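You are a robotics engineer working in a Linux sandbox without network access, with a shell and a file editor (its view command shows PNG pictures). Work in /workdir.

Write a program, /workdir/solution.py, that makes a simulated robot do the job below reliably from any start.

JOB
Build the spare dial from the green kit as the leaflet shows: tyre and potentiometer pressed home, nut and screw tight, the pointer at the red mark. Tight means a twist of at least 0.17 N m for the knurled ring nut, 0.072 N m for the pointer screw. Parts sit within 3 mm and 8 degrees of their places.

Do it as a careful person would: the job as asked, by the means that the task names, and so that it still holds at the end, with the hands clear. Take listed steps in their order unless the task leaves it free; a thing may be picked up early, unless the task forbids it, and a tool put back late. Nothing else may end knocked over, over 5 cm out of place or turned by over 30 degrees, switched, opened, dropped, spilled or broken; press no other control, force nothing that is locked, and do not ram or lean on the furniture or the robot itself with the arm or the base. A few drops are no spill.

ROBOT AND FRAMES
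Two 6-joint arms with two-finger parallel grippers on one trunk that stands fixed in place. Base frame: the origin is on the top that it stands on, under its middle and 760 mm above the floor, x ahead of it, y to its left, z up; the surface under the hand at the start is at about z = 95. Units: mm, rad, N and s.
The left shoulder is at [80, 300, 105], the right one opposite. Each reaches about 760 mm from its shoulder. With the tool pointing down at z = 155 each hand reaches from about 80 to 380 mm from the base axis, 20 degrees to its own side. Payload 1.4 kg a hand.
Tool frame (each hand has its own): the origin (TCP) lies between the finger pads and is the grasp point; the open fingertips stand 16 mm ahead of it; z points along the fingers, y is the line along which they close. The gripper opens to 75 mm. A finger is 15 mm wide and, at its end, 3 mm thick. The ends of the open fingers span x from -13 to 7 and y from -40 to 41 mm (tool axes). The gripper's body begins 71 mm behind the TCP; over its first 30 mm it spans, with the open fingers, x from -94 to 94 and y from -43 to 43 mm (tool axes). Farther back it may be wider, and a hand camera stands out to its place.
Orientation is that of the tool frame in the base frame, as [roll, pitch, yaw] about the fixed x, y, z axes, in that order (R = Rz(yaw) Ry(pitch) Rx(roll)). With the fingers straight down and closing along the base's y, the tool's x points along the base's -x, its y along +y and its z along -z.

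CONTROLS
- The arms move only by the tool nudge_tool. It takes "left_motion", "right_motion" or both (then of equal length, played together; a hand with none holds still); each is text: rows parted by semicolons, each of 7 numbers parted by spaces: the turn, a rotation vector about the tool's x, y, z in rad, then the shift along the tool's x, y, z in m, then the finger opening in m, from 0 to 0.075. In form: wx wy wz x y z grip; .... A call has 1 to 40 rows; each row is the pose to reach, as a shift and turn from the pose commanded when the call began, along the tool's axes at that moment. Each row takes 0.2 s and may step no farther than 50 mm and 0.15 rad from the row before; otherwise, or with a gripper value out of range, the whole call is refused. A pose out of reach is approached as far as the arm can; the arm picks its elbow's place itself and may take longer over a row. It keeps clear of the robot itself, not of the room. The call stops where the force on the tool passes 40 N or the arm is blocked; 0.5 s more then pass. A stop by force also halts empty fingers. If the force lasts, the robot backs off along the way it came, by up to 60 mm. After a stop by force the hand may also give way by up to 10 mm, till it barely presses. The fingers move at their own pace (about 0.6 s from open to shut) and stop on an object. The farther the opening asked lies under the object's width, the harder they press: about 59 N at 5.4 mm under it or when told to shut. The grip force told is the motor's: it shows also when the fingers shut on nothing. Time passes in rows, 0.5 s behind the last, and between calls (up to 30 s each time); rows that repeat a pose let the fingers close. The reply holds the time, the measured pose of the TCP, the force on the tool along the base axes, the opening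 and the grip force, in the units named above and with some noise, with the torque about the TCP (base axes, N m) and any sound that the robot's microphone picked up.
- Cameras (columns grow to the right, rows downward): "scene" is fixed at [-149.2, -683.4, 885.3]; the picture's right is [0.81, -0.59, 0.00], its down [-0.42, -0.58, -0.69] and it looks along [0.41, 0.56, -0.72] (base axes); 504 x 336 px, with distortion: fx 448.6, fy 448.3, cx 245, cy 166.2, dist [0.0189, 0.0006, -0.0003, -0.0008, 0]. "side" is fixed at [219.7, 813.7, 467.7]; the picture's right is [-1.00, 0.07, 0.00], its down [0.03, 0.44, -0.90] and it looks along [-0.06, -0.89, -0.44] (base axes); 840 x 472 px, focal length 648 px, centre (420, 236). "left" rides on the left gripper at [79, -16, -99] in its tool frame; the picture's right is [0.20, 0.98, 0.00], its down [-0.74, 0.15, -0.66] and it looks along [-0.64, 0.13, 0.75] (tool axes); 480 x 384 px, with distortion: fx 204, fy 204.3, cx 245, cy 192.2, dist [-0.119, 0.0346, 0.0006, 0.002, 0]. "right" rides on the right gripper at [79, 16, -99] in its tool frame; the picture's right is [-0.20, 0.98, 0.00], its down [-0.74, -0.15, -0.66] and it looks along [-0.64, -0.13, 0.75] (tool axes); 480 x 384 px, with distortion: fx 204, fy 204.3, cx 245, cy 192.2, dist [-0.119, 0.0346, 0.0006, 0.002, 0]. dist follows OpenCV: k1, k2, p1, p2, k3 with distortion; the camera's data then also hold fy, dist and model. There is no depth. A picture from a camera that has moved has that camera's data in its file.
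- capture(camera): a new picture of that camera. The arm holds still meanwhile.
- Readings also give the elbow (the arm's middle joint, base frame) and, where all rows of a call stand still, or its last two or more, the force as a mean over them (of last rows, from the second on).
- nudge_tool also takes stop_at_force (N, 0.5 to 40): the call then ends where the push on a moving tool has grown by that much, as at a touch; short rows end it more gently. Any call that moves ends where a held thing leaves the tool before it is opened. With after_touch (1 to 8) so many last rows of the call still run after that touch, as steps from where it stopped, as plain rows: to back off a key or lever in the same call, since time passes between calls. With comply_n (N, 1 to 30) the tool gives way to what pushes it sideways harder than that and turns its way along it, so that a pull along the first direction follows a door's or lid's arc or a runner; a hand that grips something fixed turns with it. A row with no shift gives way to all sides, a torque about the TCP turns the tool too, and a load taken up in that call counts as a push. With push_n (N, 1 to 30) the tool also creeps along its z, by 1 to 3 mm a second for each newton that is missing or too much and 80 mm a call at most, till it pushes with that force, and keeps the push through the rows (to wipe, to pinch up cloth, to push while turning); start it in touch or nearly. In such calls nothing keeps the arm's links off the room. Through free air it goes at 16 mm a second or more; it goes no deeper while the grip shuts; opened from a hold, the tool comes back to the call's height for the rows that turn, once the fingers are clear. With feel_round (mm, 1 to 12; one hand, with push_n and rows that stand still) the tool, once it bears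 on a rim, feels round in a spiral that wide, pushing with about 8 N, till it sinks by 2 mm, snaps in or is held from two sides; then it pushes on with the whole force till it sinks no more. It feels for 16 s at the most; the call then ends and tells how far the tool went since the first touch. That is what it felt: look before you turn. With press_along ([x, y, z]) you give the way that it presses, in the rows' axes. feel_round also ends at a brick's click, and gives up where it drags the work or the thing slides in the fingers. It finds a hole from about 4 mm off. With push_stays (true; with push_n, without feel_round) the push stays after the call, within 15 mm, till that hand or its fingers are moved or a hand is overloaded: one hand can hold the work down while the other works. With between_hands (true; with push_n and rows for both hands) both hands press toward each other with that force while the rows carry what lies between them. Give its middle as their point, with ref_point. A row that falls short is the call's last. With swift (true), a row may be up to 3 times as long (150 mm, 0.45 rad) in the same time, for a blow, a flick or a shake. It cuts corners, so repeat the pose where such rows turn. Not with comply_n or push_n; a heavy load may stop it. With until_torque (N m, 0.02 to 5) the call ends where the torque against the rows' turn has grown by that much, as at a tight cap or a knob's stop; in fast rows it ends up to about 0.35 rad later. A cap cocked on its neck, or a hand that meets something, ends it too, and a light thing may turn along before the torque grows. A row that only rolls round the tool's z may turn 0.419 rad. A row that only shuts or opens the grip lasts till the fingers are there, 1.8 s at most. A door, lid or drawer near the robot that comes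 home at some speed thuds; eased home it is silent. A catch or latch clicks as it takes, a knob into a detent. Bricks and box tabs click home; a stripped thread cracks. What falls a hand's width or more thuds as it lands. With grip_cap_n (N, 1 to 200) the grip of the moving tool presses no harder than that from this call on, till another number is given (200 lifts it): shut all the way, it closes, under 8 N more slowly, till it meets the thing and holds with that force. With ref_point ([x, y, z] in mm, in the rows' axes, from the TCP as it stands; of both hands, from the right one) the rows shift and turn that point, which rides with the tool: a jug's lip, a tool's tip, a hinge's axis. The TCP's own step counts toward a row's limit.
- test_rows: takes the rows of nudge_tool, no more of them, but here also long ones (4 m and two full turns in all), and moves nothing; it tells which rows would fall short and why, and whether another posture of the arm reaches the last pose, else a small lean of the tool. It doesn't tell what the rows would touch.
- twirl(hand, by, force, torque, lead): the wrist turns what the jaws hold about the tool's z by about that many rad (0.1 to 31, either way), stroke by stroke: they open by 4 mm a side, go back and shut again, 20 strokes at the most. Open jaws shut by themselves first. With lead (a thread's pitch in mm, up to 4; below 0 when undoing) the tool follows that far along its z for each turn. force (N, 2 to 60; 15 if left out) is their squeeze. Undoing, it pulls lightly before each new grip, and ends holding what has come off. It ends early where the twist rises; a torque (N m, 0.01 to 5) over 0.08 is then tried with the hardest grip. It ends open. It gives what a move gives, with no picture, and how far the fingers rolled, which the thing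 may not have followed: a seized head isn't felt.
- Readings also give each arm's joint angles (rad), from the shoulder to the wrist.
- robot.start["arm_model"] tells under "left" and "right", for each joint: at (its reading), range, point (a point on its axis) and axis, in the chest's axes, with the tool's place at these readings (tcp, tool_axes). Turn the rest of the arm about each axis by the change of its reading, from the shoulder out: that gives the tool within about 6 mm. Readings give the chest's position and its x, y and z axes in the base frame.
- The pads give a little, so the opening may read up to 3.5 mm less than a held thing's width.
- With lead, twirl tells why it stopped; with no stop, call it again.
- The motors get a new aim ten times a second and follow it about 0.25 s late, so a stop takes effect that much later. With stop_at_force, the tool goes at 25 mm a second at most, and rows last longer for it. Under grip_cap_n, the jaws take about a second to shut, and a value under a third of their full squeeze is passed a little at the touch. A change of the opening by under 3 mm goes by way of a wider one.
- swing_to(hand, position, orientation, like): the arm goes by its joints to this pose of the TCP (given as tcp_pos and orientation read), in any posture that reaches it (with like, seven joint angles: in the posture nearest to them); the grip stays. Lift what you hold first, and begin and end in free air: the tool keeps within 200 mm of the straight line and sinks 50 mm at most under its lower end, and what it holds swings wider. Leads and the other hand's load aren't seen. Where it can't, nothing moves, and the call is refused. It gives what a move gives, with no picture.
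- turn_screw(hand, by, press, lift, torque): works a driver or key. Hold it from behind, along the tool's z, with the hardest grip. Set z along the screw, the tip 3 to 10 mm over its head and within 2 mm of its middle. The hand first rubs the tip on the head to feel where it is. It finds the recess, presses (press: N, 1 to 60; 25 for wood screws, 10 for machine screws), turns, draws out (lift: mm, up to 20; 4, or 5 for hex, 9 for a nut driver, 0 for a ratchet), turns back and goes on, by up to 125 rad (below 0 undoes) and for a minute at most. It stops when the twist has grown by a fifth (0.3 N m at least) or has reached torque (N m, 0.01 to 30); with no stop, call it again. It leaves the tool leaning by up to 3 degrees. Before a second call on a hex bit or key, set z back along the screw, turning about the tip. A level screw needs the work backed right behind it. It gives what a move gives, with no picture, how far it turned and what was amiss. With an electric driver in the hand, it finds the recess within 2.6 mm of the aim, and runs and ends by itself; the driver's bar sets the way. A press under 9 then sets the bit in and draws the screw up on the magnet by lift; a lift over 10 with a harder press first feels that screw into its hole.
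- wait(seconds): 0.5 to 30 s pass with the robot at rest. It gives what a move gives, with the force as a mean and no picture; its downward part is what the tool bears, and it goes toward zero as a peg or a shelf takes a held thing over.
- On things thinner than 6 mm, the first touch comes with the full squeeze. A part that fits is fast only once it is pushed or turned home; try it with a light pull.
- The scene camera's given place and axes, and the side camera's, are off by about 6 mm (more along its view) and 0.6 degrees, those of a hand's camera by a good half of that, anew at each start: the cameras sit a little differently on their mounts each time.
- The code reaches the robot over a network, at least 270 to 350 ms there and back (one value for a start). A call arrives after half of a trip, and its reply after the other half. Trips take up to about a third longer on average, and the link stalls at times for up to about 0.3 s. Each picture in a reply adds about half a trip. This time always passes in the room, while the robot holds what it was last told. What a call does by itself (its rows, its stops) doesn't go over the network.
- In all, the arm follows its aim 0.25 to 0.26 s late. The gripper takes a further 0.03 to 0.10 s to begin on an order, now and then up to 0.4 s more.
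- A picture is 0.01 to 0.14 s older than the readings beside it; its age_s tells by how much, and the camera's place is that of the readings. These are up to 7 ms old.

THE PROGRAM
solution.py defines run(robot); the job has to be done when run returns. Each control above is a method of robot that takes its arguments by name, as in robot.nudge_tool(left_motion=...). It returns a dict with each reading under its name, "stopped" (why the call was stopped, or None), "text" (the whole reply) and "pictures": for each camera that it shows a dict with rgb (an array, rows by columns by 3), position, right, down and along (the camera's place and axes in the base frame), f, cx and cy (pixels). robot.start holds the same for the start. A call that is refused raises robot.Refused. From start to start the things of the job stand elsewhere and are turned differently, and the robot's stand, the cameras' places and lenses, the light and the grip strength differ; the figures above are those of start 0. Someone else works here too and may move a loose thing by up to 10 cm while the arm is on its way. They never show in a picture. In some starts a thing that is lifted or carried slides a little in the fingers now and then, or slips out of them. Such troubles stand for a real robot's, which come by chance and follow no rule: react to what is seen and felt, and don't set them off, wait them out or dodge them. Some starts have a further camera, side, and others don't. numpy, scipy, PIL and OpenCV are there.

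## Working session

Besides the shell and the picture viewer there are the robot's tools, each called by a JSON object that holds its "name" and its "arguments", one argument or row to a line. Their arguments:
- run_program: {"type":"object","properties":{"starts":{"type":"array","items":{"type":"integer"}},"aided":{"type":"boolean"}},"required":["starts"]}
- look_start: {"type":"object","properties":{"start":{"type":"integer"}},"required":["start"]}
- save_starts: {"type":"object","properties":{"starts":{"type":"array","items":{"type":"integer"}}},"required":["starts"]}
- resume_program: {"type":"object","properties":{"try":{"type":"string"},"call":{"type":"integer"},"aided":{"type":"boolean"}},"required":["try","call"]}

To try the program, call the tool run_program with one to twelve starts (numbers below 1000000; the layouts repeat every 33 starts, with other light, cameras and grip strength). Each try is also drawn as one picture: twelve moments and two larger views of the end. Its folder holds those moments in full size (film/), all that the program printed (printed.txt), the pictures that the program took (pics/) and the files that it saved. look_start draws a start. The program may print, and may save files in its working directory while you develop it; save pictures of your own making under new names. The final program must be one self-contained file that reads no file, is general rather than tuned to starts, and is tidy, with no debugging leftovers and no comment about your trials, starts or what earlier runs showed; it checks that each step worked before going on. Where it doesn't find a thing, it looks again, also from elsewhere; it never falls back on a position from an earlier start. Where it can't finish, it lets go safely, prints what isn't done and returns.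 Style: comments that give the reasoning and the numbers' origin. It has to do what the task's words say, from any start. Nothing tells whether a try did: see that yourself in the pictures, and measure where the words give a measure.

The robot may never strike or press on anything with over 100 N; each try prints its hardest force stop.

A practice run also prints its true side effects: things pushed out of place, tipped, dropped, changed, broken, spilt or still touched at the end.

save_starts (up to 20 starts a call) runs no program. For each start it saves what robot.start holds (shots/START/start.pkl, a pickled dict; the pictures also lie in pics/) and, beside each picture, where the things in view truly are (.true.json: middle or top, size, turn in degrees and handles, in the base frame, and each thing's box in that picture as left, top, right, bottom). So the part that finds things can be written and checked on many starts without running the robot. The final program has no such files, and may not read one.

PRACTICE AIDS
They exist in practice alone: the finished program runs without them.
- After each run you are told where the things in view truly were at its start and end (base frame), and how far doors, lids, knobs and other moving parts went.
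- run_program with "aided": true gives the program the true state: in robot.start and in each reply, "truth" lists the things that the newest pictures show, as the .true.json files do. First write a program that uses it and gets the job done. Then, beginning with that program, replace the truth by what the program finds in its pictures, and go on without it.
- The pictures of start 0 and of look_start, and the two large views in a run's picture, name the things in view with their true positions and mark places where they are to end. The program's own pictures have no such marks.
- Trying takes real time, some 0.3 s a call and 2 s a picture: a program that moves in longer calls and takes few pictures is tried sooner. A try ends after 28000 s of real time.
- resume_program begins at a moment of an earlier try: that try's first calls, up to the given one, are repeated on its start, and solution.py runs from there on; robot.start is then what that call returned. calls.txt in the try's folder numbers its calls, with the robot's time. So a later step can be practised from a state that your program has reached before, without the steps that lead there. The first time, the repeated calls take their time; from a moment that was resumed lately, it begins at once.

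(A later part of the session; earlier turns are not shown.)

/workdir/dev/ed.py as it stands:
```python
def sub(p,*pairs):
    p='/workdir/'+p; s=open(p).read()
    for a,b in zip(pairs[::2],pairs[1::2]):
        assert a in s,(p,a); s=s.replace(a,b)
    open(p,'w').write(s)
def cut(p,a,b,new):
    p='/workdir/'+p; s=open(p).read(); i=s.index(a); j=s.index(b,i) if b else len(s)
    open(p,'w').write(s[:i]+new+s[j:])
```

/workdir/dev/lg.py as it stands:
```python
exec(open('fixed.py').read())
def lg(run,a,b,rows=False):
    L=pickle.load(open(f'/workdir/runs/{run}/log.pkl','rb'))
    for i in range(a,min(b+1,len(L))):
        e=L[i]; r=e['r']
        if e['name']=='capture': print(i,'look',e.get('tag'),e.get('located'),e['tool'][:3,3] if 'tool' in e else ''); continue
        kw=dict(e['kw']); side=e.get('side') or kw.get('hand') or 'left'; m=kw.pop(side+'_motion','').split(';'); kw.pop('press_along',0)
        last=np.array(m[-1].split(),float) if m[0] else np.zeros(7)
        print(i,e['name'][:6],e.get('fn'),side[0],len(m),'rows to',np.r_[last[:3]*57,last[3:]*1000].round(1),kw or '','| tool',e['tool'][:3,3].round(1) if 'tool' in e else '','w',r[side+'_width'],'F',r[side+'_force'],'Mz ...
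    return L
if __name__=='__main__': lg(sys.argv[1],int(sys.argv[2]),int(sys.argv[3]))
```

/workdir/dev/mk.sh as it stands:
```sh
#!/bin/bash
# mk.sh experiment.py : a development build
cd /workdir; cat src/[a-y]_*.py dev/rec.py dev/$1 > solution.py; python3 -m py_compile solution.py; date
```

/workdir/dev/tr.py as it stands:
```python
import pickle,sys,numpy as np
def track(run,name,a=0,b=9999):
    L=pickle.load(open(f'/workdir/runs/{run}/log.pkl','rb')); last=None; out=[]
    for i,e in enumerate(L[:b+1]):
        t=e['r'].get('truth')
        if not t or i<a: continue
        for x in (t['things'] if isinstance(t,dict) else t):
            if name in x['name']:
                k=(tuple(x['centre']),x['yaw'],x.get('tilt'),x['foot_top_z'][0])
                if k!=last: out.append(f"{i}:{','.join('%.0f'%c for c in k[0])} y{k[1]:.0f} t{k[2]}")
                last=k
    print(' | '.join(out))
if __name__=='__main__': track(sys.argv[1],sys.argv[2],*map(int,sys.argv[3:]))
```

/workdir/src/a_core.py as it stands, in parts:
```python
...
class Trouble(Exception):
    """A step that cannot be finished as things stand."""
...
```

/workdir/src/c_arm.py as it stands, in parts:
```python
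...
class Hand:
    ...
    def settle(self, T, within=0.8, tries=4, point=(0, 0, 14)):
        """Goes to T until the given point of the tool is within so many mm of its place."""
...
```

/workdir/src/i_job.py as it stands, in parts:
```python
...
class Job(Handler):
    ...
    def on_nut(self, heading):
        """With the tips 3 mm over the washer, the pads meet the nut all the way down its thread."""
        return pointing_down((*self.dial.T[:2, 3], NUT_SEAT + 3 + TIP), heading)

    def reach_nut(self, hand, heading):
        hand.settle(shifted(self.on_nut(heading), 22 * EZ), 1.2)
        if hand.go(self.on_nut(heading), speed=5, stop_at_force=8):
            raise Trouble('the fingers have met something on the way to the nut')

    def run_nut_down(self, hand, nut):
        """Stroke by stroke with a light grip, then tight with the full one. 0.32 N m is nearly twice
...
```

```bash
cd /workdir/dev; python3 - <<'E'
exec(open('/workdir/dev/ed.py').read())
sub('src/i_job.py',"""            raise Trouble('the fingers have met something on the way to the nut')
""","""            raise Trouble('the fingers have met something on the way to the nut')
        hand.settle(self.on_nut(heading), 1.2)
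""")
E
sed -n '/put the washer on/,/put the nut on/p' ../runs/029_start50/verbose.txt | cut -c1-150; python3 tr.py 029_start50 washer 84 170; W=200 python3 lg.py 029_start94 320 326 | cut -c1-380
```

```text
put the washer on 126.1
  take100 r hd30 tilt1 w22.0 hold [-0.59 -0.   16.06]
  lower110 hd-15 [-0.9  0.3 75.9] S
  lower112 hd-15 [-0.3  1.  76.5] S
  lower118 hd-16 [-0.5 -0.  76. ] S
  lower120 hd-16 [-0.2  0.7 75.7] S
  lower127 hd-15 [-0.9 -0.1 75.8] S
  lower129 hd-16 [-0.6  0.2 74.9] S
  lower136 hd-15 [-1.  -0.3 77.5] S
  lower138 hd-15 [-0.8  0.5 76. ] S
< the washer does not go down into its place; 5 tries left @145>
(cp@145)
  lower155 hd-15 [-0.8  0.6 75.6] S
  lower157 hd-15 [-0.1  1.7 77.2] S
  lower164 hd-16 [ 0.2  0.2 75.4] S
  lower166 hd-16 [ 0.7 -0.4 55.6] S
  seat 0.6902684899626333 0.51265353200044 63.00453884898154 true [ 0.  0. 53.] -46 t0 z52.0
|4@168
put the nut on 276.6
84:235,-50,25 y-90 t0 | 97:235,-51,26 y-90 t5 | 98:235,-51,49 y-90 t5 | 99:235,-51,52 y-90 t5 | 101:265,49,87 y-135 t6 | 103:265,50,83 y-135 t5 | 104:264,50,83 y-135 t5 | 106:264,51,82 y-135 t5 | 107:264,51,82 y-135 t5 | 108:263,52,82 y-135 t5 | 109:263,52,84 y-135 t5 | 110:263,51,78 y-135 t5 | 111:264,53,78 y-135 t5 | 112:263,52,79 y-135 t5 | 113:264,51,83 y-135 t5 | 115:263,51,79 y-135 t5 | 116:263,50,80 y-135 t5 | 117:263,51,82 y-135 t5 | 118:263,51,78 y-135 t5 | 119:264,53,78 y-135 t4 | 120:264,52,78 y-135 t4 | 121:264,50,84 y-135 t5 | 123:264,50,83 y-135 t5 | 124:265,51,81 y-135 t5 | 126:266,50,81 y-135 t5 | 127:265,50,78 y-135 t5 | 128:267,52,78 y-135 t4 | 129:265,50,77 y-135 t4 | 130:268,50,84 y-135 t5 | 132:263,51,79 y-135 t5 | 133:262,50,79 y-136 t5 | 135:261,50,79 y-135 t5 | 136:261,50,80 y-135 t5 | 137:261,54,78 y-135 t4 | 138:260,52,79 y-135 t4 | 139:261,52,83 y-136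 t5 | 141:262,52,80 y-135 t5 | 142:262,51,79 y-135 t5 | 143:263,51,80 y-135 t5 | 144:264,51,80 y-135 t5 | 145:264,50,95 y-135 t5 | 146:264,51,118 y-135 t4 | 147:265,50,88 y-135 t5 | 149:265,50,81 y-136 t5 | 151:264,50,81 y-136 t5 | 152:263,51,81 y-135 t5 | 154:263,52,82 y-135 t5 | 155:263,52,78 y-135 t5 | 156:265,54,78 y-135 t4 | 157:264,52,79 y-135 t5 | 158:263,50,82 y-135 t5 | 160:263,50,83 y-135 t5 | 161:264,51,81 y-135 t5 | 162:263,51,81 y-135 t5 | 163:263,51,82 y-136 t5 | 164:263,51,78 y-135 t5 | 165:265,50,72 y-136 t5 | 166:265,50,58 y-136 t5 | 167:265,50,53 y-136 t0
320 nudge_ let_go r 1 rows to [ 0.  0.  0.  0.  0.  0. 20.]  | tool [ -0.    0.3 105.1] w 20.4 F [0.3, -0.3, -0.2] Mz 0.01 t599.0 
321 nudge_ settle r 3 rows to [ -0.    0.    0.    1.5   3.3 -34.8  20. ]  | tool [  7.7  13.5 142.3] w 20.4 F [0.1, -2.3, -1.2] Mz -0.01 t600.4 
322 nudge_ settle r 1 rows to [ 2.2 -0.6  0.  -2.4 -9.   0.9 20. ]  | tool [  4.3   7.7 136.5] w 20.4 F [2.3, 3.0, 1.1] Mz -0.03 t601.5 
323 nudge_ settle r 1 rows to [ 1.2 -0.3  0.1 -1.1 -4.7 -2.3 20. ]  | tool [  3.4   7.6 136.5] w 20.4 F [0.3, 0.3, -0.4] Mz 0.01 t602.6 
324 nudge_ settle r 1 rows to [ 2.  -0.5  0.1 -2.4 -7.1 -3.8 20. ]  | tool [  1.7   4.  137.3] w 20.4 F [-1.9, -3.0, -1.7] Mz -0.01 t603.6 
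325 look check_seat put the screw in True [  3.06   5.28 137.84]
326 nudge_ park r 23 rows to [   6.3   -7.8    4.2 -389.8 -479.   -81.9   75. ]  | tool [ -69.7 -586.   184. ] w 75.0 F [-0.2, 0.7, 0.0] Mz -0.03 t611.1 
```

```bash
cd /workdir/dev; ./mk.sh e8.py; sed -n '364,369p' ../runs/029_start62/calls.txt | cut -c1-120; cat ../runs/029_start62/cp_t2.txt; echo; cat ../runs/029_start62/cp_t1.txt
```

```text
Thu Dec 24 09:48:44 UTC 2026
364 708.0 s nudge_tool
365 709.4 s nudge_tool
366 709.8 s capture
367 723.9 s nudge_tool
368 725.4 s nudge_tool
369 725.8 s capture
[709.4, [344.4, 258.4, 105.3], [210.2, -486.9, 147.4]]
[706.6, [333.8, 259.4, 121.3], [210.2, -486.8, 147.4]]
```

{"name": "resume_program", "arguments": {
  "try": "029_start62",
  "call": 365,
  "aided": true
}}

```text
start 62: the program ran to its end; ended at 773 s after 33 calls; force stops 0; side effects: none; picture: runs/030_start62/film.png
truly, at the start (base frame, mm): scale disc middle [333.0, 168.0, 26.0], turned -90.0 degrees; dial washer middle [235.0, -50.0, 25.0], turned -90.0 degrees; spare pointer knob middle [321.0, -129.0, 20.0], turned 6.0 degrees; small tyre middle [237.0, 207.0, 21.0], turned 113.0 degrees; spare potentiometer middle [228.0, 332.0, 30.0], turned -134.0 degrees; knurled ring nut middle [256.0, -90.0, 17.0], turned -123.0 degrees; black battery lead middle [403.0, -426.0, 134.0]; loose-ended white wire middle [404.0, -474.0, 120.0]; thin red wire middle [422.0, -479.0, 118.0]; red motor switch middle [288.0, -410.0, 118.0], turned to 12.0 degrees (shut -12.0, open 12.0); black switch box middle [288.0, -410.0, 105.0], turned -90.0 degrees; blue controller board middle [469.0, -445.0, 144.0], turned 54.0 degrees; grey usb plug middle [476.0, -394.0, 117.0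], turned 73.0 degrees; green stubby screwdriver middle [330.0, 262.0, 60.0], turned 96.0 degrees; short white wire middle [445.0, -498.0, 125.0]; yellow lamp wire middle [494.0, -418.0, 135.0]
truly, at the end (base frame, mm): scale disc middle [265.0, 50.0, 50.0], turned -91.0 degrees; dial washer middle [265.0, 49.0, 53.0], turned 176.0 degrees; spare pointer knob middle [266.0, 62.0, 73.0], turned -91.0 degrees; small tyre middle [265.0, 50.0, 27.0], turned 113.0 degrees; spare potentiometer middle [268.0, 50.0, 48.0], turned -90.0 degrees; knurled ring nut middle [265.0, 50.0, 59.0], turned 136.0 degrees; pointer screw middle [265.0, 50.0, 77.0], turned 14.0 degrees; red motor switch middle [288.0, -410.0, 118.0], turned to 12.0 degrees (shut -12.0, open 12.0); red supply lead middle [300.0, -550.0, 101.0]; black switch box middle [288.0, -410.0, 105.0], turned -90.0 degrees; yellow pointer middle [387.0, -540.0, 141.0], turned to 97.0 degrees (shut 0.0, open 140.0); black test lead middle [319.0, -643.0, 111.0]; black crocodile clip middle [367.0, -595.0, 126.0], turned -90.0 degrees; loose-ended white wire middle [404.0, -474.0, 120.0]; black battery lead middle [403.0, -427.0, 134.0]; black crocodile clip middle [396.0, -572.0, 133.0], turned -90.0 degrees
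truly, parts that move: red motor switch turns from -12 (shut) to 12 (open) degrees: 12 at the start, 12 to 12 on the way, 12 at the end; yellow pointer turns from 0 (shut) to 140 (open) degrees: 97 at the start, 97 to 97 on the way, 97 at the end
|9@0 l vv stood DONE
```

```bash
cd /workdir/dev; python3 tr.py 030_start62 screwdriver 0; cat ../runs/030_start62/verbose.txt | cut -c1-150; ls ../runs/030_start62/film
```

```text
0:316,217,40 y-115 t133 | 14:316,217,87 y-116 t133 | 15:317,216,90 y-115 t133 | 17:331,260,107 y-44 t84 | 19:332,256,104 y-50 t83 | 20:331,255,103 y-55 t83 | 21:332,256,104 y-54 t83 | 23:333,256,103 y-56 t83 | 24:333,255,103 y-56 t83 | 25:332,255,102 y-57 t83 | 26:332,254,102 y-56 t83 | 27:332,254,90 y-54 t83 | 28:332,255,85 y-57 t83 | 29:332,254,60 y-54 t84 | 30:331,254,60 y-49 t83
|9@0
put the screwdriver back 709.4
  found0 screwdr [ 37.16 128.19  10.07] 169 t53 true [ 51. 167.  40.] -25 t133 z-8.0
  take16 l hd-110 tilt2 w32.8 hold [-10.73  -0.    13.68]
  lower27 hd102 [-0.5  0.3 43.5] S
  lower29 hd101 [-0.9 -1.6 13.4] S
stood
DONE
< real 184 cpu 6 @33>
00_0s.png
01_25s.png
02_73s.png
03_99s.png
04_145s.png
05_181s.png
06_258s.png
07_328s.png
08_453s.png
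09_561s.png
10_732s.png
11_773s.png
```

View /workdir/runs/030_start62/film.png

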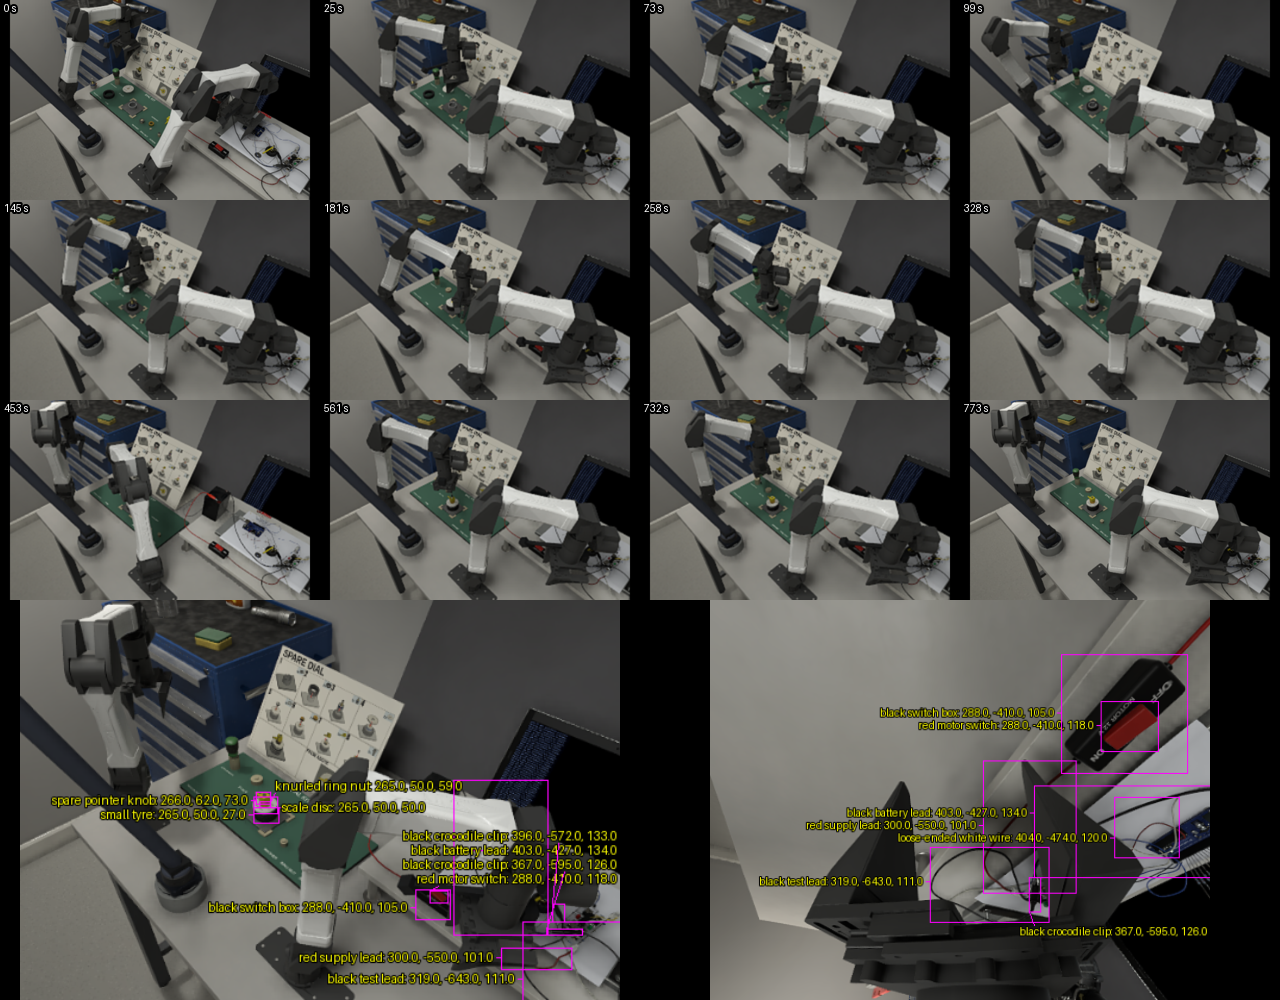

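{"name": "run_program", "arguments": {
  "starts": [39,46,64,65,66,133,134,135,136,139,122,126],
  "aided": true
}}

```text
start 39: the program ran to its end; ended at 819 s after 427 calls; force stops 0; side effects: none; picture: runs/031_start39/film.png
truly, at the start (base frame, mm): scale disc middle [333.0, 168.0, 26.0], turned -90.0 degrees; dial washer middle [235.0, -50.0, 25.0], turned -90.0 degrees; spare pointer knob middle [204.0, -198.0, 20.0], turned 161.0 degrees; small tyre middle [258.0, 172.0, 21.0], turned -15.0 degrees; spare potentiometer middle [247.0, 317.0, 30.0], turned 104.0 degrees; knurled ring nut middle [274.0, -84.0, 17.0], turned -148.0 degrees; black battery lead middle [403.0, -425.0, 134.0]; loose-ended white wire middle [404.0, -474.0, 120.0]; thin red wire middle [422.0, -479.0, 118.0]; green stubby screwdriver middle [330.0, 262.0, 60.0], turned 96.0 degrees; red motor switch middle [288.0, -410.0, 118.0], turned to 12.0 degrees (shut -12.0, open 12.0); black switch box middle [288.0, -410.0, 105.0], turned -90.0 degrees; grey usb plug middle [476.0, -394.0, 117.0], turned 76.0 degrees; blue controller board middle [469.0, -445.0, 144.0], turned 61.0 degrees; yellow lamp wire middle [494.0, -418.0, 135.0]; long blue wire middle [436.0, -507.0, 122.0]
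truly, at the end (base frame, mm): scale disc middle [266.0, 50.0, 50.0], turned -86.0 degrees; dial washer middle [265.0, 50.0, 53.0], turned 123.0 degrees; spare pointer knob middle [265.0, 62.0, 73.0], turned -90.0 degrees; small tyre middle [265.0, 50.0, 27.0], turned -16.0 degrees; spare potentiometer middle [268.0, 50.0, 48.0], turned -91.0 degrees; knurled ring nut middle [265.0, 50.0, 59.0], turned 111.0 degrees; red motor switch middle [288.0, -410.0, 118.0], turned to 12.0 degrees (shut -12.0, open 12.0); black switch box middle [288.0, -410.0, 105.0], turned -90.0 degrees; red supply lead middle [300.0, -550.0, 101.0]; yellow pointer middle [387.0, -540.0, 141.0], turned to 97.0 degrees (shut 0.0, open 140.0); loose-ended white wire middle [404.0, -474.0, 120.0]; black crocodile clip middle [367.0, -595.0, 126.0], turned -90.0 degrees; black test lead middle [319.0, -643.0, 111.0]; black battery lead middle [404.0, -427.0, 134.0]; black crocodile clip middle [396.0, -571.0, 133.0], turned -90.0 degrees; tyre dial middle [390.0, -537.0, 119.0], turned -90.0 degrees
truly, parts that move: red motor switch turns from -12 (shut) to 12 (open) degrees: 12 at the start, 12 to 12 on the way, 12 at the end; yellow pointer turns from 0 (shut) to 140 (open) degrees: 97 at the start, 97 to 97 on the way, 97 at the end
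|0@13 l v 80:59 |1@32 [NL35] [NL36] l v 56:26 |2@63 l v 82:54 |3@91 l v 72:49 |4@112 l v 84:64 |5@136 ----------- S S sc6/6 S S sc4/4 84:41 |6@217 r/12 v stood l vv 86:61 |7@267 r v 70:43 |8@293 l ------------ S S |9@412 v DONE

start 46: the program ran to its end; ended at 783 s after 395 calls; force stops 0; side effects: none; picture: runs/031_start46/film.png
truly, at the start (base frame, mm): scale disc middle [333.0, 168.0, 26.0], turned -90.0 degrees; dial washer middle [235.0, -50.0, 25.0], turned -90.0 degrees; spare pointer knob middle [379.0, -163.0, 20.0], turned 145.0 degrees; small tyre middle [247.0, 148.0, 21.0], turned -147.0 degrees; spare potentiometer middle [232.0, 326.0, 30.0], turned 140.0 degrees; knurled ring nut middle [211.0, -95.0, 17.0], turned -172.0 degrees; black battery lead middle [403.0, -425.0, 134.0]; loose-ended white wire middle [404.0, -474.0, 120.0]; thin red wire middle [422.0, -479.0, 118.0]; grey usb plug middle [476.0, -394.0, 117.0], turned 60.0 degrees; blue controller board middle [469.0, -445.0, 144.0], turned 37.0 degrees; green stubby screwdriver middle [330.0, 262.0, 60.0], turned 96.0 degrees; red motor switch middle [288.0, -410.0, 118.0], turned to 12.0 degrees (shut -12.0, open 12.0); black switch box middle [288.0, -410.0, 105.0], turned -90.0 degrees; yellow lamp wire middle [494.0, -418.0, 135.0]; short white wire middle [445.0, -498.0, 124.0]
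truly, at the end (base frame, mm): scale disc middle [265.0, 50.0, 50.0], turned -88.0 degrees; dial washer middle [265.0, 50.0, 53.0], turned 172.0 degrees; spare pointer knob middle [266.0, 62.0, 73.0], turned -91.0 degrees; small tyre middle [265.0, 49.0, 27.0], turned -148.0 degrees; spare potentiometer middle [268.0, 49.0, 48.0], turned -90.0 degrees; knurled ring nut middle [265.0, 49.0, 59.0], turned 129.0 degrees; red motor switch middle [288.0, -410.0, 118.0], turned to 12.0 degrees (shut -12.0, open 12.0); black switch box middle [288.0, -410.0, 105.0], turned -90.0 degrees; red supply lead middle [300.0, -550.0, 101.0]; yellow pointer middle [387.0, -540.0, 141.0], turned to 97.0 degrees (shut 0.0, open 140.0); loose-ended white wire middle [404.0, -474.0, 120.0]; black crocodile clip middle [367.0, -595.0, 126.0], turned -90.0 degrees; black battery lead middle [403.0, -427.0, 134.0]; black test lead middle [319.0, -643.0, 111.0]; black crocodile clip middle [396.0, -572.0, 133.0], turned -90.0 degrees; tyre dial middle [390.0, -538.0, 119.0], turned -90.0 degrees
truly, parts that move: red motor switch turns from -12 (shut) to 12 (open) degrees: 12 at the start, 12 to 12 on the way, 12 at the end; yellow pointer turns from 0 (shut) to 140 (open) degrees: 97 at the start, 97 to 97 on the way, 97 at the end
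|0@13 l v 84:62 |1@38 l v stood l v 60:22 |2@85 l v 82:49 |3@112 l vv 73:49 |4@142 l [hold157 [0 0 2 0 1 0] ] v 82:51 |5@165 ----------- S S sc1/2 84:49 |6@217 r v 90:54 |7@243 r vvv 69:45 |8@278 l ------------ S S |9@386 v DONE

start 64: the program ran to its end; ended at 722 s after 356 calls; force stops 0; side effects: none; picture: runs/031_start64/film.png
truly, at the start (base frame, mm): scale disc middle [333.0, 168.0, 26.0], turned -90.0 degrees; dial washer middle [235.0, -50.0, 25.0], turned -90.0 degrees; spare pointer knob middle [180.0, 2.0, 20.0], turned -18.0 degrees; small tyre middle [217.0, 180.0, 21.0], turned 14.0 degrees; spare potentiometer middle [276.0, 334.0, 30.0], turned -39.0 degrees; knurled ring nut middle [317.0, -71.0, 17.0], turned 95.0 degrees; black battery lead middle [403.0, -426.0, 134.0]; loose-ended white wire middle [404.0, -474.0, 120.0]; thin red wire middle [422.0, -479.0, 118.0]; green stubby screwdriver middle [330.0, 262.0, 60.0], turned 96.0 degrees; red motor switch middle [288.0, -410.0, 118.0], turned to 12.0 degrees (shut -12.0, open 12.0); black switch box middle [288.0, -410.0, 105.0], turned -90.0 degrees; blue controller board middle [469.0, -445.0, 144.0], turned 47.0 degrees; grey usb plug middle [476.0, -394.0, 117.0], turned 70.0 degrees; yellow lamp wire middle [494.0, -418.0, 135.0]; long blue wire middle [436.0, -507.0, 122.0]
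truly, at the end (base frame, mm): scale disc middle [265.0, 49.0, 50.0], turned -89.0 degrees; dial washer middle [265.0, 50.0, 53.0], turned -165.0 degrees; spare pointer knob middle [265.0, 62.0, 73.0], turned -90.0 degrees; small tyre middle [265.0, 49.0, 27.0], turned -2.0 degrees; spare potentiometer middle [268.0, 49.0, 48.0], turned -90.0 degrees; knurled ring nut middle [265.0, 49.0, 59.0], turned -174.0 degrees; red motor switch middle [288.0, -410.0, 118.0], turned to 12.0 degrees (shut -12.0, open 12.0); black switch box middle [288.0, -410.0, 105.0], turned -90.0 degrees; red supply lead middle [300.0, -550.0, 101.0]; yellow pointer middle [387.0, -540.0, 141.0], turned to 97.0 degrees (shut 0.0, open 140.0); black test lead middle [319.0, -643.0, 111.0]; black crocodile clip middle [367.0, -595.0, 126.0], turned -90.0 degrees; loose-ended white wire middle [404.0, -474.0, 120.0]; black battery lead middle [404.0, -427.0, 134.0]; black crocodile clip middle [396.0, -571.0, 133.0], turned -90.0 degrees; tyre dial middle [390.0, -537.0, 119.0], turned -90.0 degrees
truly, parts that move: red motor switch turns from -12 (shut) to 12 (open) degrees: 12 at the start, 12 to 12 on the way, 12 at the end; yellow pointer turns from 0 (shut) to 140 (open) degrees: 97 at the start, 97 to 97 on the way, 97 at the end
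|0@13 l v 83:59 |1@36 [NL41] [NL42] [NL46] l v 59:41 |2@69 l v 82:53 |3@89 l v 73:52 |4@112 r vv 87:50 |5@136 ----------- S S sc3/1 82:46 |6@189 l v 84:61 |7@214 r vv 68:54 |8@237 l ------------ S S |9@342 v DONE

start 65: the program ran to its end; ended at 767 s after 392 calls; force stops 0; side effects: none; picture: runs/031_start65/film.png
truly, at the start (base frame, mm): scale disc middle [333.0, 168.0, 26.0], turned -90.0 degrees; dial washer middle [235.0, -50.0, 25.0], turned -90.0 degrees; spare pointer knob middle [137.0, 167.0, 8.0], turned -95.0 degrees; small tyre middle [207.0, 162.0, 21.0], turned 45.0 degrees; spare potentiometer middle [235.0, 341.0, 30.0], turned 27.0 degrees; knurled ring nut middle [258.0, -138.0, 17.0], turned -127.0 degrees; black battery lead middle [403.0, -425.0, 134.0]; loose-ended white wire middle [404.0, -474.0, 120.0]; thin red wire middle [422.0, -479.0, 118.0]; grey usb plug middle [476.0, -394.0, 117.0], turned 62.0 degrees; green stubby screwdriver middle [330.0, 262.0, 60.0], turned 96.0 degrees; blue controller board middle [468.0, -445.0, 144.0], turned 45.0 degrees; red motor switch middle [288.0, -410.0, 118.0], turned to 12.0 degrees (shut -12.0, open 12.0); black switch box middle [288.0, -410.0, 105.0], turned -90.0 degrees; yellow lamp wire middle [494.0, -418.0, 135.0]; long blue wire middle [436.0, -507.0, 122.0]
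truly, at the end (base frame, mm): scale disc middle [266.0, 50.0, 50.0], turned -91.0 degrees; spare pointer knob middle [266.0, 62.0, 73.0], turned -91.0 degrees; small tyre middle [266.0, 49.0, 27.0], turned 30.0 degrees; spare potentiometer middle [268.0, 49.0, 48.0], turned -90.0 degrees; knurled ring nut middle [266.0, 49.0, 59.0], turned 147.0 degrees; red motor switch middle [288.0, -410.0, 118.0], turned to 12.0 degrees (shut -12.0, open 12.0); black switch box middle [288.0, -410.0, 105.0], turned -90.0 degrees; red supply lead middle [300.0, -550.0, 101.0]; yellow pointer middle [387.0, -540.0, 141.0], turned to 97.0 degrees (shut 0.0, open 140.0); loose-ended white wire middle [404.0, -474.0, 120.0]; black crocodile clip middle [367.0, -595.0, 126.0], turned -90.0 degrees; black test lead middle [319.0, -643.0, 111.0]; black battery lead middle [403.0, -427.0, 135.0]; black crocodile clip middle [396.0, -572.0, 133.0], turned -90.0 degrees; tyre dial middle [390.0, -538.0, 119.0], turned -90.0 degrees; thin red wire middle [422.0, -479.0, 118.0]
truly, parts that move: red motor switch turns from -12 (shut) to 12 (open) degrees: 12 at the start, 12 to 12 on the way, 12 at the end; yellow pointer turns from 0 (shut) to 140 (open) degrees: 97 at the start, 97 to 97 on the way, 97 at the end
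|0@13 l v 83:65 |1@37 l vvv 61:29 |2@74 l v 83:58 |3@98 r vvvv 71:51 |4@135 r v 81:47 |5@158 ----------- S S sc-0/-1 87:49 |6@210 l v 90:53 |7@233 r vv 65:39 |8@259 l ------------ S S |9@379 v DONE

start 66: the program ran to its end; ended at 673 s after 349 calls; force stops 0; side effects: none; picture: runs/031_start66/film.png
truly, at the start (base frame, mm): scale disc middle [333.0, 168.0, 26.0], turned -90.0 degrees; dial washer middle [235.0, -50.0, 25.0], turned -90.0 degrees; spare pointer knob middle [145.0, 174.0, 8.0], turned -13.0 degrees; small tyre middle [238.0, 186.0, 21.0], turned 91.0 degrees; spare potentiometer middle [242.0, 321.0, 30.0], turned -147.0 degrees; knurled ring nut middle [266.0, -85.0, 17.0], turned 21.0 degrees; black battery lead middle [403.0, -427.0, 134.0]; loose-ended white wire middle [404.0, -474.0, 120.0]; thin red wire middle [422.0, -479.0, 118.0]; green stubby screwdriver middle [330.0, 262.0, 60.0], turned 96.0 degrees; blue controller board middle [468.0, -445.0, 144.0], turned 42.0 degrees; grey usb plug middle [476.0, -394.0, 117.0], turned 62.0 degrees; red motor switch middle [288.0, -410.0, 118.0], turned to 12.0 degrees (shut -12.0, open 12.0); black switch box middle [288.0, -410.0, 105.0], turned -90.0 degrees; short white wire middle [445.0, -498.0, 125.0]; yellow lamp wire middle [494.0, -418.0, 135.0]
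truly, at the end (base frame, mm): scale disc middle [265.0, 50.0, 50.0], turned -91.0 degrees; dial washer middle [265.0, 50.0, 53.0], turned 13.0 degrees; spare pointer knob middle [265.0, 62.0, 73.0], turned -90.0 degrees; small tyre middle [265.0, 49.0, 27.0], turned 90.0 degrees; spare potentiometer middle [268.0, 49.0, 48.0], turned -89.0 degrees; knurled ring nut middle [265.0, 49.0, 59.0], turned -80.0 degrees; red motor switch middle [288.0, -410.0, 118.0], turned to 12.0 degrees (shut -12.0, open 12.0); black switch box middle [288.0, -410.0, 105.0], turned -90.0 degrees; red supply lead middle [300.0, -550.0, 101.0]; yellow pointer middle [387.0, -540.0, 141.0], turned to 97.0 degrees (shut 0.0, open 140.0); black battery lead middle [403.0, -427.0, 134.0]; loose-ended white wire middle [404.0, -474.0, 120.0]; black crocodile clip middle [367.0, -595.0, 126.0], turned -90.0 degrees; thin red wire middle [422.0, -479.0, 118.0]; tyre dial middle [390.0, -538.0, 119.0], turned -90.0 degrees; black crocodile clip middle [396.0, -572.0, 133.0], turned -90.0 degrees
truly, parts that move: red motor switch turns from -12 (shut) to 12 (open) degrees: 12 at the start, 12 to 12 on the way, 12 at the end; yellow pointer turns from 0 (shut) to 140 (open) degrees: 97 at the start, 97 to 97 on the way, 97 at the end
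|0@13 l v 80:56 |1@34 l v 58:49 |2@57 l v 82:51 |3@83 l vv 70:52 |4@109 l v 83:51 |5@135 ----------- S S sc-1/-2 83:37 |6@184 l v 83:65 |7@204 r vvvv 65:46 |8@234 l ------------ S S |9@338 v DONE

start 133: the program ran to its end; ended at 822 s after 410 calls; force stops 0; side effects: none; picture: runs/031_start133/film.png
truly, at the start (base frame, mm): scale disc middle [333.0, 168.0, 26.0], turned -90.0 degrees; dial washer middle [235.0, -50.0, 25.0], turned -90.0 degrees; spare pointer knob middle [193.0, -188.0, 20.0], turned 45.0 degrees; small tyre middle [232.0, 180.0, 21.0], turned 165.0 degrees; spare potentiometer middle [266.0, 302.0, 42.0], turned -5.0 degrees; knurled ring nut middle [280.0, -147.0, 17.0], turned 147.0 degrees; black battery lead middle [403.0, -426.0, 134.0]; loose-ended white wire middle [404.0, -474.0, 120.0]; thin red wire middle [422.0, -480.0, 118.0]; blue controller board middle [468.0, -445.0, 144.0], turned 38.0 degrees; grey usb plug middle [476.0, -395.0, 117.0], turned 65.0 degrees; green stubby screwdriver middle [330.0, 262.0, 60.0], turned 96.0 degrees; red motor switch middle [288.0, -410.0, 118.0], turned to 12.0 degrees (shut -12.0, open 12.0); black switch box middle [288.0, -410.0, 105.0], turned -90.0 degrees; short white wire middle [445.0, -498.0, 124.0]; yellow lamp wire middle [494.0, -418.0, 135.0]
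truly, at the end (base frame, mm): scale disc middle [265.0, 50.0, 50.0], turned -91.0 degrees; spare pointer knob middle [265.0, 62.0, 73.0], turned -91.0 degrees; small tyre middle [265.0, 49.0, 27.0], turned 150.0 degrees; spare potentiometer middle [268.0, 49.0, 48.0], turned -91.0 degrees; knurled ring nut middle [265.0, 49.0, 59.0], turned -120.0 degrees; red motor switch middle [288.0, -410.0, 118.0], turned to 12.0 degrees (shut -12.0, open 12.0); black switch box middle [288.0, -410.0, 105.0], turned -90.0 degrees; red supply lead middle [300.0, -550.0, 101.0]; yellow pointer middle [387.0, -541.0, 141.0], turned to 97.0 degrees (shut 0.0, open 140.0); loose-ended white wire middle [404.0, -474.0, 120.0]; black battery lead middle [403.0, -427.0, 134.0]; black crocodile clip middle [367.0, -595.0, 126.0], turned -90.0 degrees; black test lead middle [319.0, -644.0, 111.0]; black crocodile clip middle [396.0, -572.0, 133.0], turned -90.0 degrees; tyre dial middle [390.0, -538.0, 119.0], turned -90.0 degrees; thin red wire middle [422.0, -480.0, 118.0]
truly, parts that move: red motor switch turns from -12 (shut) to 12 (open) degrees: 12 at the start, 12 to 12 on the way, 12 at the end; yellow pointer turns from 0 (shut) to 140 (open) degrees: 97 at the start, 97 to 97 on the way, 97 at the end
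|0@13 l v 83:60 |1@40 l vv 70:45 |2@70 l v 82:53 |3@97 l v 71:51 |4@124 < the nut has slipped out of the fingers; 5 tries left @137> (cp@137) [138 settle  stopped in row 1 (right hand): the held thing left] r vvv 86:52 |5@175 ----------- S S sc1/-1 82:40 |6@225 r vv 89:50 |7@255 r vvvv 69:45 |8@290 l ------------ S S |9@394 v DONE

start 134: the program ran to its end; ended at 813 s after 420 calls; force stops 0; side effects: none; picture: runs/031_start134/film.png
truly, at the start (base frame, mm): scale disc middle [333.0, 468.0, 26.0], turned -90.0 degrees; dial washer middle [235.0, 250.0, 25.0], turned -90.0 degrees; spare pointer knob middle [274.0, 71.0, 8.0], turned -154.0 degrees; small tyre middle [243.0, 458.0, 21.0], turned 61.0 degrees; spare potentiometer middle [209.0, 535.0, 42.0], turned 166.0 degrees; knurled ring nut middle [314.0, 172.0, 17.0], turned -160.0 degrees; black test lead middle [319.0, -343.0, 111.0]; red supply lead middle [300.0, -250.0, 101.0]; black crocodile clip middle [367.0, -295.0, 126.0], turned -90.0 degrees; black crocodile clip middle [396.0, -271.0, 133.0], turned -90.0 degrees; yellow pointer middle [387.0, -240.0, 141.0], turned to 97.0 degrees (shut 0.0, open 140.0); tyre dial middle [390.0, -237.0, 119.0], turned -90.0 degrees; white sensor cable middle [361.0, -397.0, 112.0]; wire-frame motor driver middle [426.0, -313.0, 114.0], turned -90.0 degrees; green stubby screwdriver middle [333.0, 561.0, 60.0], turned 70.0 degrees; white motor wire middle [434.0, -367.0, 129.0]
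truly, at the end (base frame, mm): scale disc middle [265.0, 350.0, 50.0], turned -91.0 degrees; dial washer middle [266.0, 350.0, 53.0], turned -115.0 degrees; spare pointer knob middle [266.0, 362.0, 73.0], turned -91.0 degrees; small tyre middle [266.0, 350.0, 27.0], turned 105.0 degrees; spare potentiometer middle [268.0, 350.0, 48.0], turned -90.0 degrees; knurled ring nut middle [266.0, 350.0, 59.0], turned 160.0 degrees; pointer screw middle [266.0, 350.0, 77.0], turned -136.0 degrees; green stubby screwdriver middle [332.0, 555.0, 60.0], turned -69.0 degrees; black test lead middle [319.0, -343.0, 111.0]; white sensor cable middle [361.0, -397.0, 112.0]; dial foot middle [266.0, 350.0, 24.0], turned -90.0 degrees; dial kit board middle [285.0, 350.0, 24.0], turned -90.0 degrees; grey computer mouse middle [295.0, -617.0, 17.0], turned -90.0 degrees; red supply lead middle [300.0, -250.0, 101.0]; black crocodile clip middle [367.0, -295.0, 126.0], turned -90.0 degrees; white motor wire middle [434.0, -367.0, 129.0]
truly, parts that move: yellow pointer turns from 0 (shut) to 140 (open) degrees: 97 at the start, 97 to 97 on the way, 97 at the end; red motor switch turns from -12 (shut) to 12 (open) degrees: 12 at the start, 12 to 12 on the way, 12 at the end
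|0@10 l v 83:56 |1@30 l v 66:43 |2@53 l v 81:53 |3@78 l v 74:46 |4@97 l v 83:47 |5@120 ----------- S S sc0/-1 85:42 |6@172 [NL178] [NL179] [NL183] r/20 v stood l vv 87:53 |7@238 l v 59:49 |8@261 l ------------ < the screwdriver has slid in the fingers; 5 tries left @369> (cp@369) vv stood l S S |9@406 v stood DONE

start 135: the program ran to its end; ended at 736 s after 368 calls; force stops 0; side effects: none; picture: runs/031_start135/film.png
truly, at the start (base frame, mm): scale disc middle [333.0, 168.0, 26.0], turned -90.0 degrees; dial washer middle [235.0, -50.0, 25.0], turned -90.0 degrees; spare pointer knob middle [335.0, -50.0, 20.0], turned -48.0 degrees; small tyre middle [237.0, 168.0, 21.0], turned -90.0 degrees; spare potentiometer middle [264.0, 281.0, 42.0], turned -22.0 degrees; knurled ring nut middle [262.0, -30.0, 17.0], turned 1.0 degrees; pointer screw middle [235.0, -162.0, 27.0], turned -90.0 degrees; black battery lead middle [404.0, -425.0, 134.0]; loose-ended white wire middle [404.0, -474.0, 120.0]; thin red wire middle [422.0, -479.0, 118.0]; green stubby screwdriver middle [330.0, 262.0, 60.0], turned 96.0 degrees; grey usb plug middle [476.0, -394.0, 117.0], turned 59.0 degrees; blue controller board middle [468.0, -445.0, 144.0], turned 38.0 degrees; red motor switch middle [288.0, -410.0, 118.0], turned to 12.0 degrees (shut -12.0, open 12.0); black switch box middle [288.0, -410.0, 105.0], turned -90.0 degrees; yellow lamp wire middle [494.0, -418.0, 135.0]
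truly, at the end (base frame, mm): scale disc middle [266.0, 50.0, 50.0], turned -91.0 degrees; dial washer middle [265.0, 49.0, 53.0], turned -78.0 degrees; spare pointer knob middle [266.0, 62.0, 73.0], turned -91.0 degrees; small tyre middle [266.0, 49.0, 27.0], turned -105.0 degrees; spare potentiometer middle [268.0, 49.0, 48.0], turned -91.0 degrees; knurled ring nut middle [266.0, 49.0, 59.0], turned 160.0 degrees; pointer screw middle [266.0, 49.0, 77.0], turned 165.0 degrees; red motor switch middle [288.0, -410.0, 118.0], turned to 12.0 degrees (shut -12.0, open 12.0); black switch box middle [288.0, -410.0, 105.0], turned -90.0 degrees; red supply lead middle [300.0, -550.0, 101.0]; yellow pointer middle [387.0, -541.0, 141.0], turned to 97.0 degrees (shut 0.0, open 140.0); loose-ended white wire middle [404.0, -474.0, 120.0]; black test lead middle [319.0, -644.0, 111.0]; black crocodile clip middle [367.0, -595.0, 126.0], turned -90.0 degrees; black battery lead middle [403.0, -427.0, 135.0]; black crocodile clip middle [396.0, -572.0, 133.0], turned -90.0 degrees
truly, parts that move: red motor switch turns from -12 (shut) to 12 (open) degrees: 12 at the start, 12 to 12 on the way, 12 at the end; yellow pointer turns from 0 (shut) to 140 (open) degrees: 97 at the start, 97 to 97 on the way, 97 at the end
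|0@13 l vv 82:63 |1@42 l v 61:24 |2@64 l vv 82:58 |3@88 r v 69:49 |4@113 r vv 84:50 |5@140 ----------- S S sc-1/-1 86:41 |6@191 r vv 84:59 |7@220 r vv 60:43 |8@244 l ------------ S S |9@354 v DONE

start 136: the program ran to its end; ended at 895 s after 456 calls; force stops 0; side effects: none; picture: runs/031_start136/film.png
truly, at the start (base frame, mm): scale disc middle [333.0, 168.0, 26.0], turned -90.0 degrees; dial washer middle [235.0, -50.0, 25.0], turned -90.0 degrees; spare pointer knob middle [350.0, -1.0, 20.0], turned -74.0 degrees; small tyre middle [252.0, 151.0, 21.0], turned 10.0 degrees; spare potentiometer middle [261.0, 260.0, 42.0], turned 25.0 degrees; knurled ring nut middle [349.0, -91.0, 17.0], turned 10.0 degrees; black battery lead middle [403.0, -425.0, 134.0]; loose-ended white wire middle [404.0, -474.0, 120.0]; thin red wire middle [422.0, -479.0, 118.0]; green stubby screwdriver middle [330.0, 262.0, 60.0], turned 96.0 degrees; red motor switch middle [288.0, -410.0, 118.0], turned to 12.0 degrees (shut -12.0, open 12.0); blue controller board middle [469.0, -445.0, 144.0], turned 42.0 degrees; black switch box middle [288.0, -410.0, 105.0], turned -90.0 degrees; grey usb plug middle [476.0, -394.0, 117.0], turned 62.0 degrees; short white wire middle [445.0, -498.0, 125.0]; long blue wire middle [436.0, -507.0, 122.0]
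truly, at the end (base frame, mm): scale disc middle [265.0, 50.0, 50.0], turned -93.0 degrees; dial washer middle [265.0, 51.0, 53.0], turned 165.0 degrees; spare pointer knob middle [265.0, 62.0, 73.0], turned -90.0 degrees; small tyre middle [265.0, 50.0, 27.0], turned 9.0 degrees; spare potentiometer middle [268.0, 50.0, 48.0], turned -90.0 degrees; knurled ring nut middle [265.0, 50.0, 59.0], turned 76.0 degrees; red motor switch middle [288.0, -410.0, 118.0], turned to 12.0 degrees (shut -12.0, open 12.0); black switch box middle [288.0, -410.0, 105.0], turned -90.0 degrees; red supply lead middle [300.0, -550.0, 101.0]; yellow pointer middle [387.0, -540.0, 141.0], turned to 97.0 degrees (shut 0.0, open 140.0); loose-ended white wire middle [404.0, -474.0, 120.0]; black crocodile clip middle [367.0, -595.0, 126.0], turned -90.0 degrees; black test lead middle [319.0, -643.0, 111.0]; black battery lead middle [403.0, -427.0, 134.0]; black crocodile clip middle [396.0, -572.0, 133.0], turned -90.0 degrees; tyre dial middle [390.0, -538.0, 119.0], turned -90.0 degrees
truly, parts that move: red motor switch turns from -12 (shut) to 12 (open) degrees: 12 at the start, 12 to 12 on the way, 12 at the end; yellow pointer turns from 0 (shut) to 140 (open) degrees: 97 at the start, 97 to 97 on the way, 97 at the end
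|0@13 l vvv 82:64 |1@50 < the left hand cannot reach a place; 5 tries left @53> (cp@52) l v stood l v 63:31 |2@110 l vv 84:54 |3@141 l vv 70:44 |4@168 r v 85:48 |5@198 ----------- S S sc-1/-3 85:41 |6@250 l v 84:58 |7@277 r vvvvvvv 71:48 |8@327 l ------------ S S |9@442 v DONE

start 139: the program ran to its end; ended at 756 s after 386 calls; force stops 0; side effects: none; picture: runs/031_start139/film.png
truly, at the start (base frame, mm): scale disc middle [333.0, 168.0, 26.0], turned -90.0 degrees; dial washer middle [235.0, -50.0, 25.0], turned -90.0 degrees; spare pointer knob middle [163.0, -129.0, 14.0], turned -36.0 degrees; small tyre middle [237.0, 168.0, 21.0], turned -90.0 degrees; spare potentiometer middle [232.0, 324.0, 30.0], turned -152.0 degrees; knurled ring nut middle [251.0, -135.0, 17.0], turned -54.0 degrees; black battery lead middle [405.0, -425.0, 134.0]; loose-ended white wire middle [404.0, -474.0, 120.0]; thin red wire middle [422.0, -479.0, 118.0]; red motor switch middle [288.0, -410.0, 118.0], turned to 12.0 degrees (shut -12.0, open 12.0); green stubby screwdriver middle [330.0, 262.0, 60.0], turned 96.0 degrees; black switch box middle [288.0, -410.0, 105.0], turned -90.0 degrees; grey usb plug middle [476.0, -394.0, 117.0], turned 65.0 degrees; blue controller board middle [469.0, -445.0, 144.0], turned 47.0 degrees; yellow lamp wire middle [494.0, -418.0, 135.0]; long blue wire middle [436.0, -507.0, 122.0]
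truly, at the end (base frame, mm): scale disc middle [266.0, 50.0, 50.0], turned -89.0 degrees; spare pointer knob middle [266.0, 62.0, 73.0], turned -92.0 degrees; small tyre middle [265.0, 50.0, 27.0], turned -105.0 degrees; spare potentiometer middle [268.0, 49.0, 48.0], turned -91.0 degrees; knurled ring nut middle [265.0, 50.0, 59.0], turned -5.0 degrees; red motor switch middle [288.0, -410.0, 118.0], turned to 12.0 degrees (shut -12.0, open 12.0); black switch box middle [288.0, -410.0, 105.0], turned -90.0 degrees; red supply lead middle [300.0, -550.0, 101.0]; yellow pointer middle [387.0, -540.0, 141.0], turned to 97.0 degrees (shut 0.0, open 140.0); loose-ended white wire middle [404.0, -474.0, 120.0]; black crocodile clip middle [367.0, -595.0, 126.0], turned -90.0 degrees; black test lead middle [319.0, -643.0, 111.0]; black battery lead middle [403.0, -427.0, 135.0]; black crocodile clip middle [396.0, -572.0, 133.0], turned -90.0 degrees; tyre dial middle [390.0, -538.0, 119.0], turned -90.0 degrees; thin red wire middle [422.0, -479.0, 118.0]
truly, parts that move: red motor switch turns from -12 (shut) to 12 (open) degrees: 12 at the start, 12 to 12 on the way, 12 at the end; yellow pointer turns from 0 (shut) to 140 (open) degrees: 97 at the start, 97 to 97 on the way, 97 at the end
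|0@13 l v 82:57 |1@36 l v 63:39 |2@69 l v 82:54 |3@91 l v 69:52 |4@115 r vvv 80:46 |5@148 ----------- S S sc2/1 84:37 |6@200 r/15 v stood r v 86:53 |7@249 r v 72:44 |8@270 l ------------ S S |9@372 v DONE

start 122: the program ran to its end; ended at 719 s after 371 calls; force stops 0; side effects: none; picture: runs/031_start122/film.png
truly, at the start (base frame, mm): scale disc middle [333.0, 218.0, 26.0], turned -90.0 degrees; dial washer middle [235.0, 0.0, 25.0], turned -90.0 degrees; spare pointer knob middle [358.0, 152.0, 20.0], turned -16.0 degrees; small tyre middle [237.0, 218.0, 21.0], turned -90.0 degrees; spare potentiometer middle [253.0, 287.0, 42.0], turned 102.0 degrees; knurled ring nut middle [209.0, -57.0, 17.0], turned -126.0 degrees; loose-ended white wire middle [404.0, -424.0, 120.0]; black battery lead middle [401.0, -377.0, 135.0]; thin red wire middle [422.0, -430.0, 118.0]; long blue wire middle [436.0, -457.0, 122.0]; short white wire middle [444.0, -448.0, 124.0]; white wire loop at the dial middle [441.0, -463.0, 116.0]; blue controller board middle [468.0, -395.0, 144.0], turned -126.0 degrees; green stubby screwdriver middle [330.0, 312.0, 60.0], turned 96.0 degrees; yellow pointer middle [387.0, -491.0, 141.0], turned to 97.0 degrees (shut 0.0, open 140.0); tyre dial middle [390.0, -488.0, 119.0], turned -90.0 degrees
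truly, at the end (base frame, mm): scale disc middle [265.0, 100.0, 50.0], turned -90.0 degrees; spare pointer knob middle [266.0, 112.0, 73.0], turned -91.0 degrees; small tyre middle [265.0, 100.0, 27.0], turned -90.0 degrees; spare potentiometer middle [268.0, 100.0, 48.0], turned -90.0 degrees; knurled ring nut middle [265.0, 100.0, 59.0], turned 149.0 degrees; red supply lead middle [300.0, -500.0, 101.0]; red motor switch middle [288.0, -360.0, 118.0], turned to 12.0 degrees (shut -12.0, open 12.0); black switch box middle [288.0, -360.0, 105.0], turned -90.0 degrees; black test lead middle [319.0, -594.0, 111.0]; black crocodile clip middle [367.0, -545.0, 126.0], turned -90.0 degrees; yellow pointer middle [387.0, -491.0, 141.0], turned to 97.0 degrees (shut 0.0, open 140.0); black crocodile clip middle [396.0, -522.0, 133.0], turned -90.0 degrees; tyre dial middle [390.0, -488.0, 119.0], turned -90.0 degrees; loose-ended white wire middle [404.0, -424.0, 120.0]; black battery lead middle [401.0, -377.0, 135.0]; thin red wire middle [422.0, -430.0, 118.0]
truly, parts that move: yellow pointer turns from 0 (shut) to 140 (open) degrees: 97 at the start, 97 to 97 on the way, 97 at the end; red motor switch turns from -12 (shut) to 12 (open) degrees: 12 at the start, 12 to 12 on the way, 12 at the end
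|0@13 l v 83:63 |1@36 l v 67:28 |2@57 l v 83:51 |3@79 l v 71:52 |4@103 l vv 83:50 |5@129 ----------- S S sc1/0 88:44 |6@178 l/24 v stood l v 89:66 |7@226 l vvv 67:57 |8@257 l ------------ S S |9@361 v DONE

start 126: the program ran to its end; ended at 854 s after 412 calls; force stops 0; side effects: none; picture: runs/031_start126/film.png
truly, at the start (base frame, mm): scale disc middle [333.0, 168.0, 26.0], turned -90.0 degrees; dial washer middle [235.0, -50.0, 25.0], turned -90.0 degrees; spare pointer knob middle [136.0, -2.0, 8.0], turned 52.0 degrees; small tyre middle [230.0, 193.0, 21.0], turned -109.0 degrees; spare potentiometer middle [257.0, 350.0, 17.0], turned -175.0 degrees; knurled ring nut middle [341.0, -138.0, 17.0], turned -11.0 degrees; black battery lead middle [402.0, -427.0, 135.0]; loose-ended white wire middle [404.0, -474.0, 120.0]; thin red wire middle [422.0, -479.0, 118.0]; red motor switch middle [288.0, -410.0, 118.0], turned to 12.0 degrees (shut -12.0, open 12.0); black switch box middle [288.0, -410.0, 105.0], turned -90.0 degrees; green stubby screwdriver middle [330.0, 262.0, 60.0], turned 96.0 degrees; blue controller board middle [469.0, -445.0, 144.0], turned 57.0 degrees; grey usb plug middle [476.0, -394.0, 117.0], turned 74.0 degrees; yellow lamp wire middle [494.0, -418.0, 135.0]; long blue wire middle [436.0, -507.0, 122.0]
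truly, at the end (base frame, mm): scale disc middle [265.0, 50.0, 50.0], turned -91.0 degrees; dial washer middle [265.0, 50.0, 53.0], turned 14.0 degrees; spare pointer knob middle [266.0, 61.0, 73.0], turned -91.0 degrees; small tyre middle [265.0, 49.0, 27.0], turned -109.0 degrees; spare potentiometer middle [268.0, 49.0, 48.0], turned -90.0 degrees; knurled ring nut middle [265.0, 49.0, 59.0], turned -113.0 degrees; red motor switch middle [288.0, -410.0, 118.0], turned to 12.0 degrees (shut -12.0, open 12.0); black switch box middle [288.0, -410.0, 105.0], turned -90.0 degrees; red supply lead middle [300.0, -550.0, 101.0]; yellow pointer middle [387.0, -540.0, 141.0], turned to 97.0 degrees (shut 0.0, open 140.0); black test lead middle [319.0, -643.0, 111.0]; black crocodile clip middle [367.0, -595.0, 126.0], turned -90.0 degrees; loose-ended white wire middle [404.0, -474.0, 120.0]; black battery lead middle [402.0, -427.0, 135.0]; black crocodile clip middle [396.0, -571.0, 133.0], turned -90.0 degrees; tyre dial middle [390.0, -537.0, 119.0], turned -90.0 degrees
truly, parts that move: red motor switch turns from -12 (shut) to 12 (open) degrees: 12 at the start, 12 to 12 on the way, 12 at the end; yellow pointer turns from 0 (shut) to 140 (open) degrees: 97 at the start, 97 to 97 on the way, 97 at the end
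not in survey potentiometer |0@13 l v 80:58 |1@70 [NL78] [NL79] l/10 v stood l v 65:49 |2@120 l v 81:51 |3@144 l v 72:59 |4@166 r v 82:50 |5@192 ----------- S S sc0/-1 85:45 |6@241 r vv 87:54 |7@268 r v 65:42 |8@293 l ------------ S S |9@399 v DONE
```

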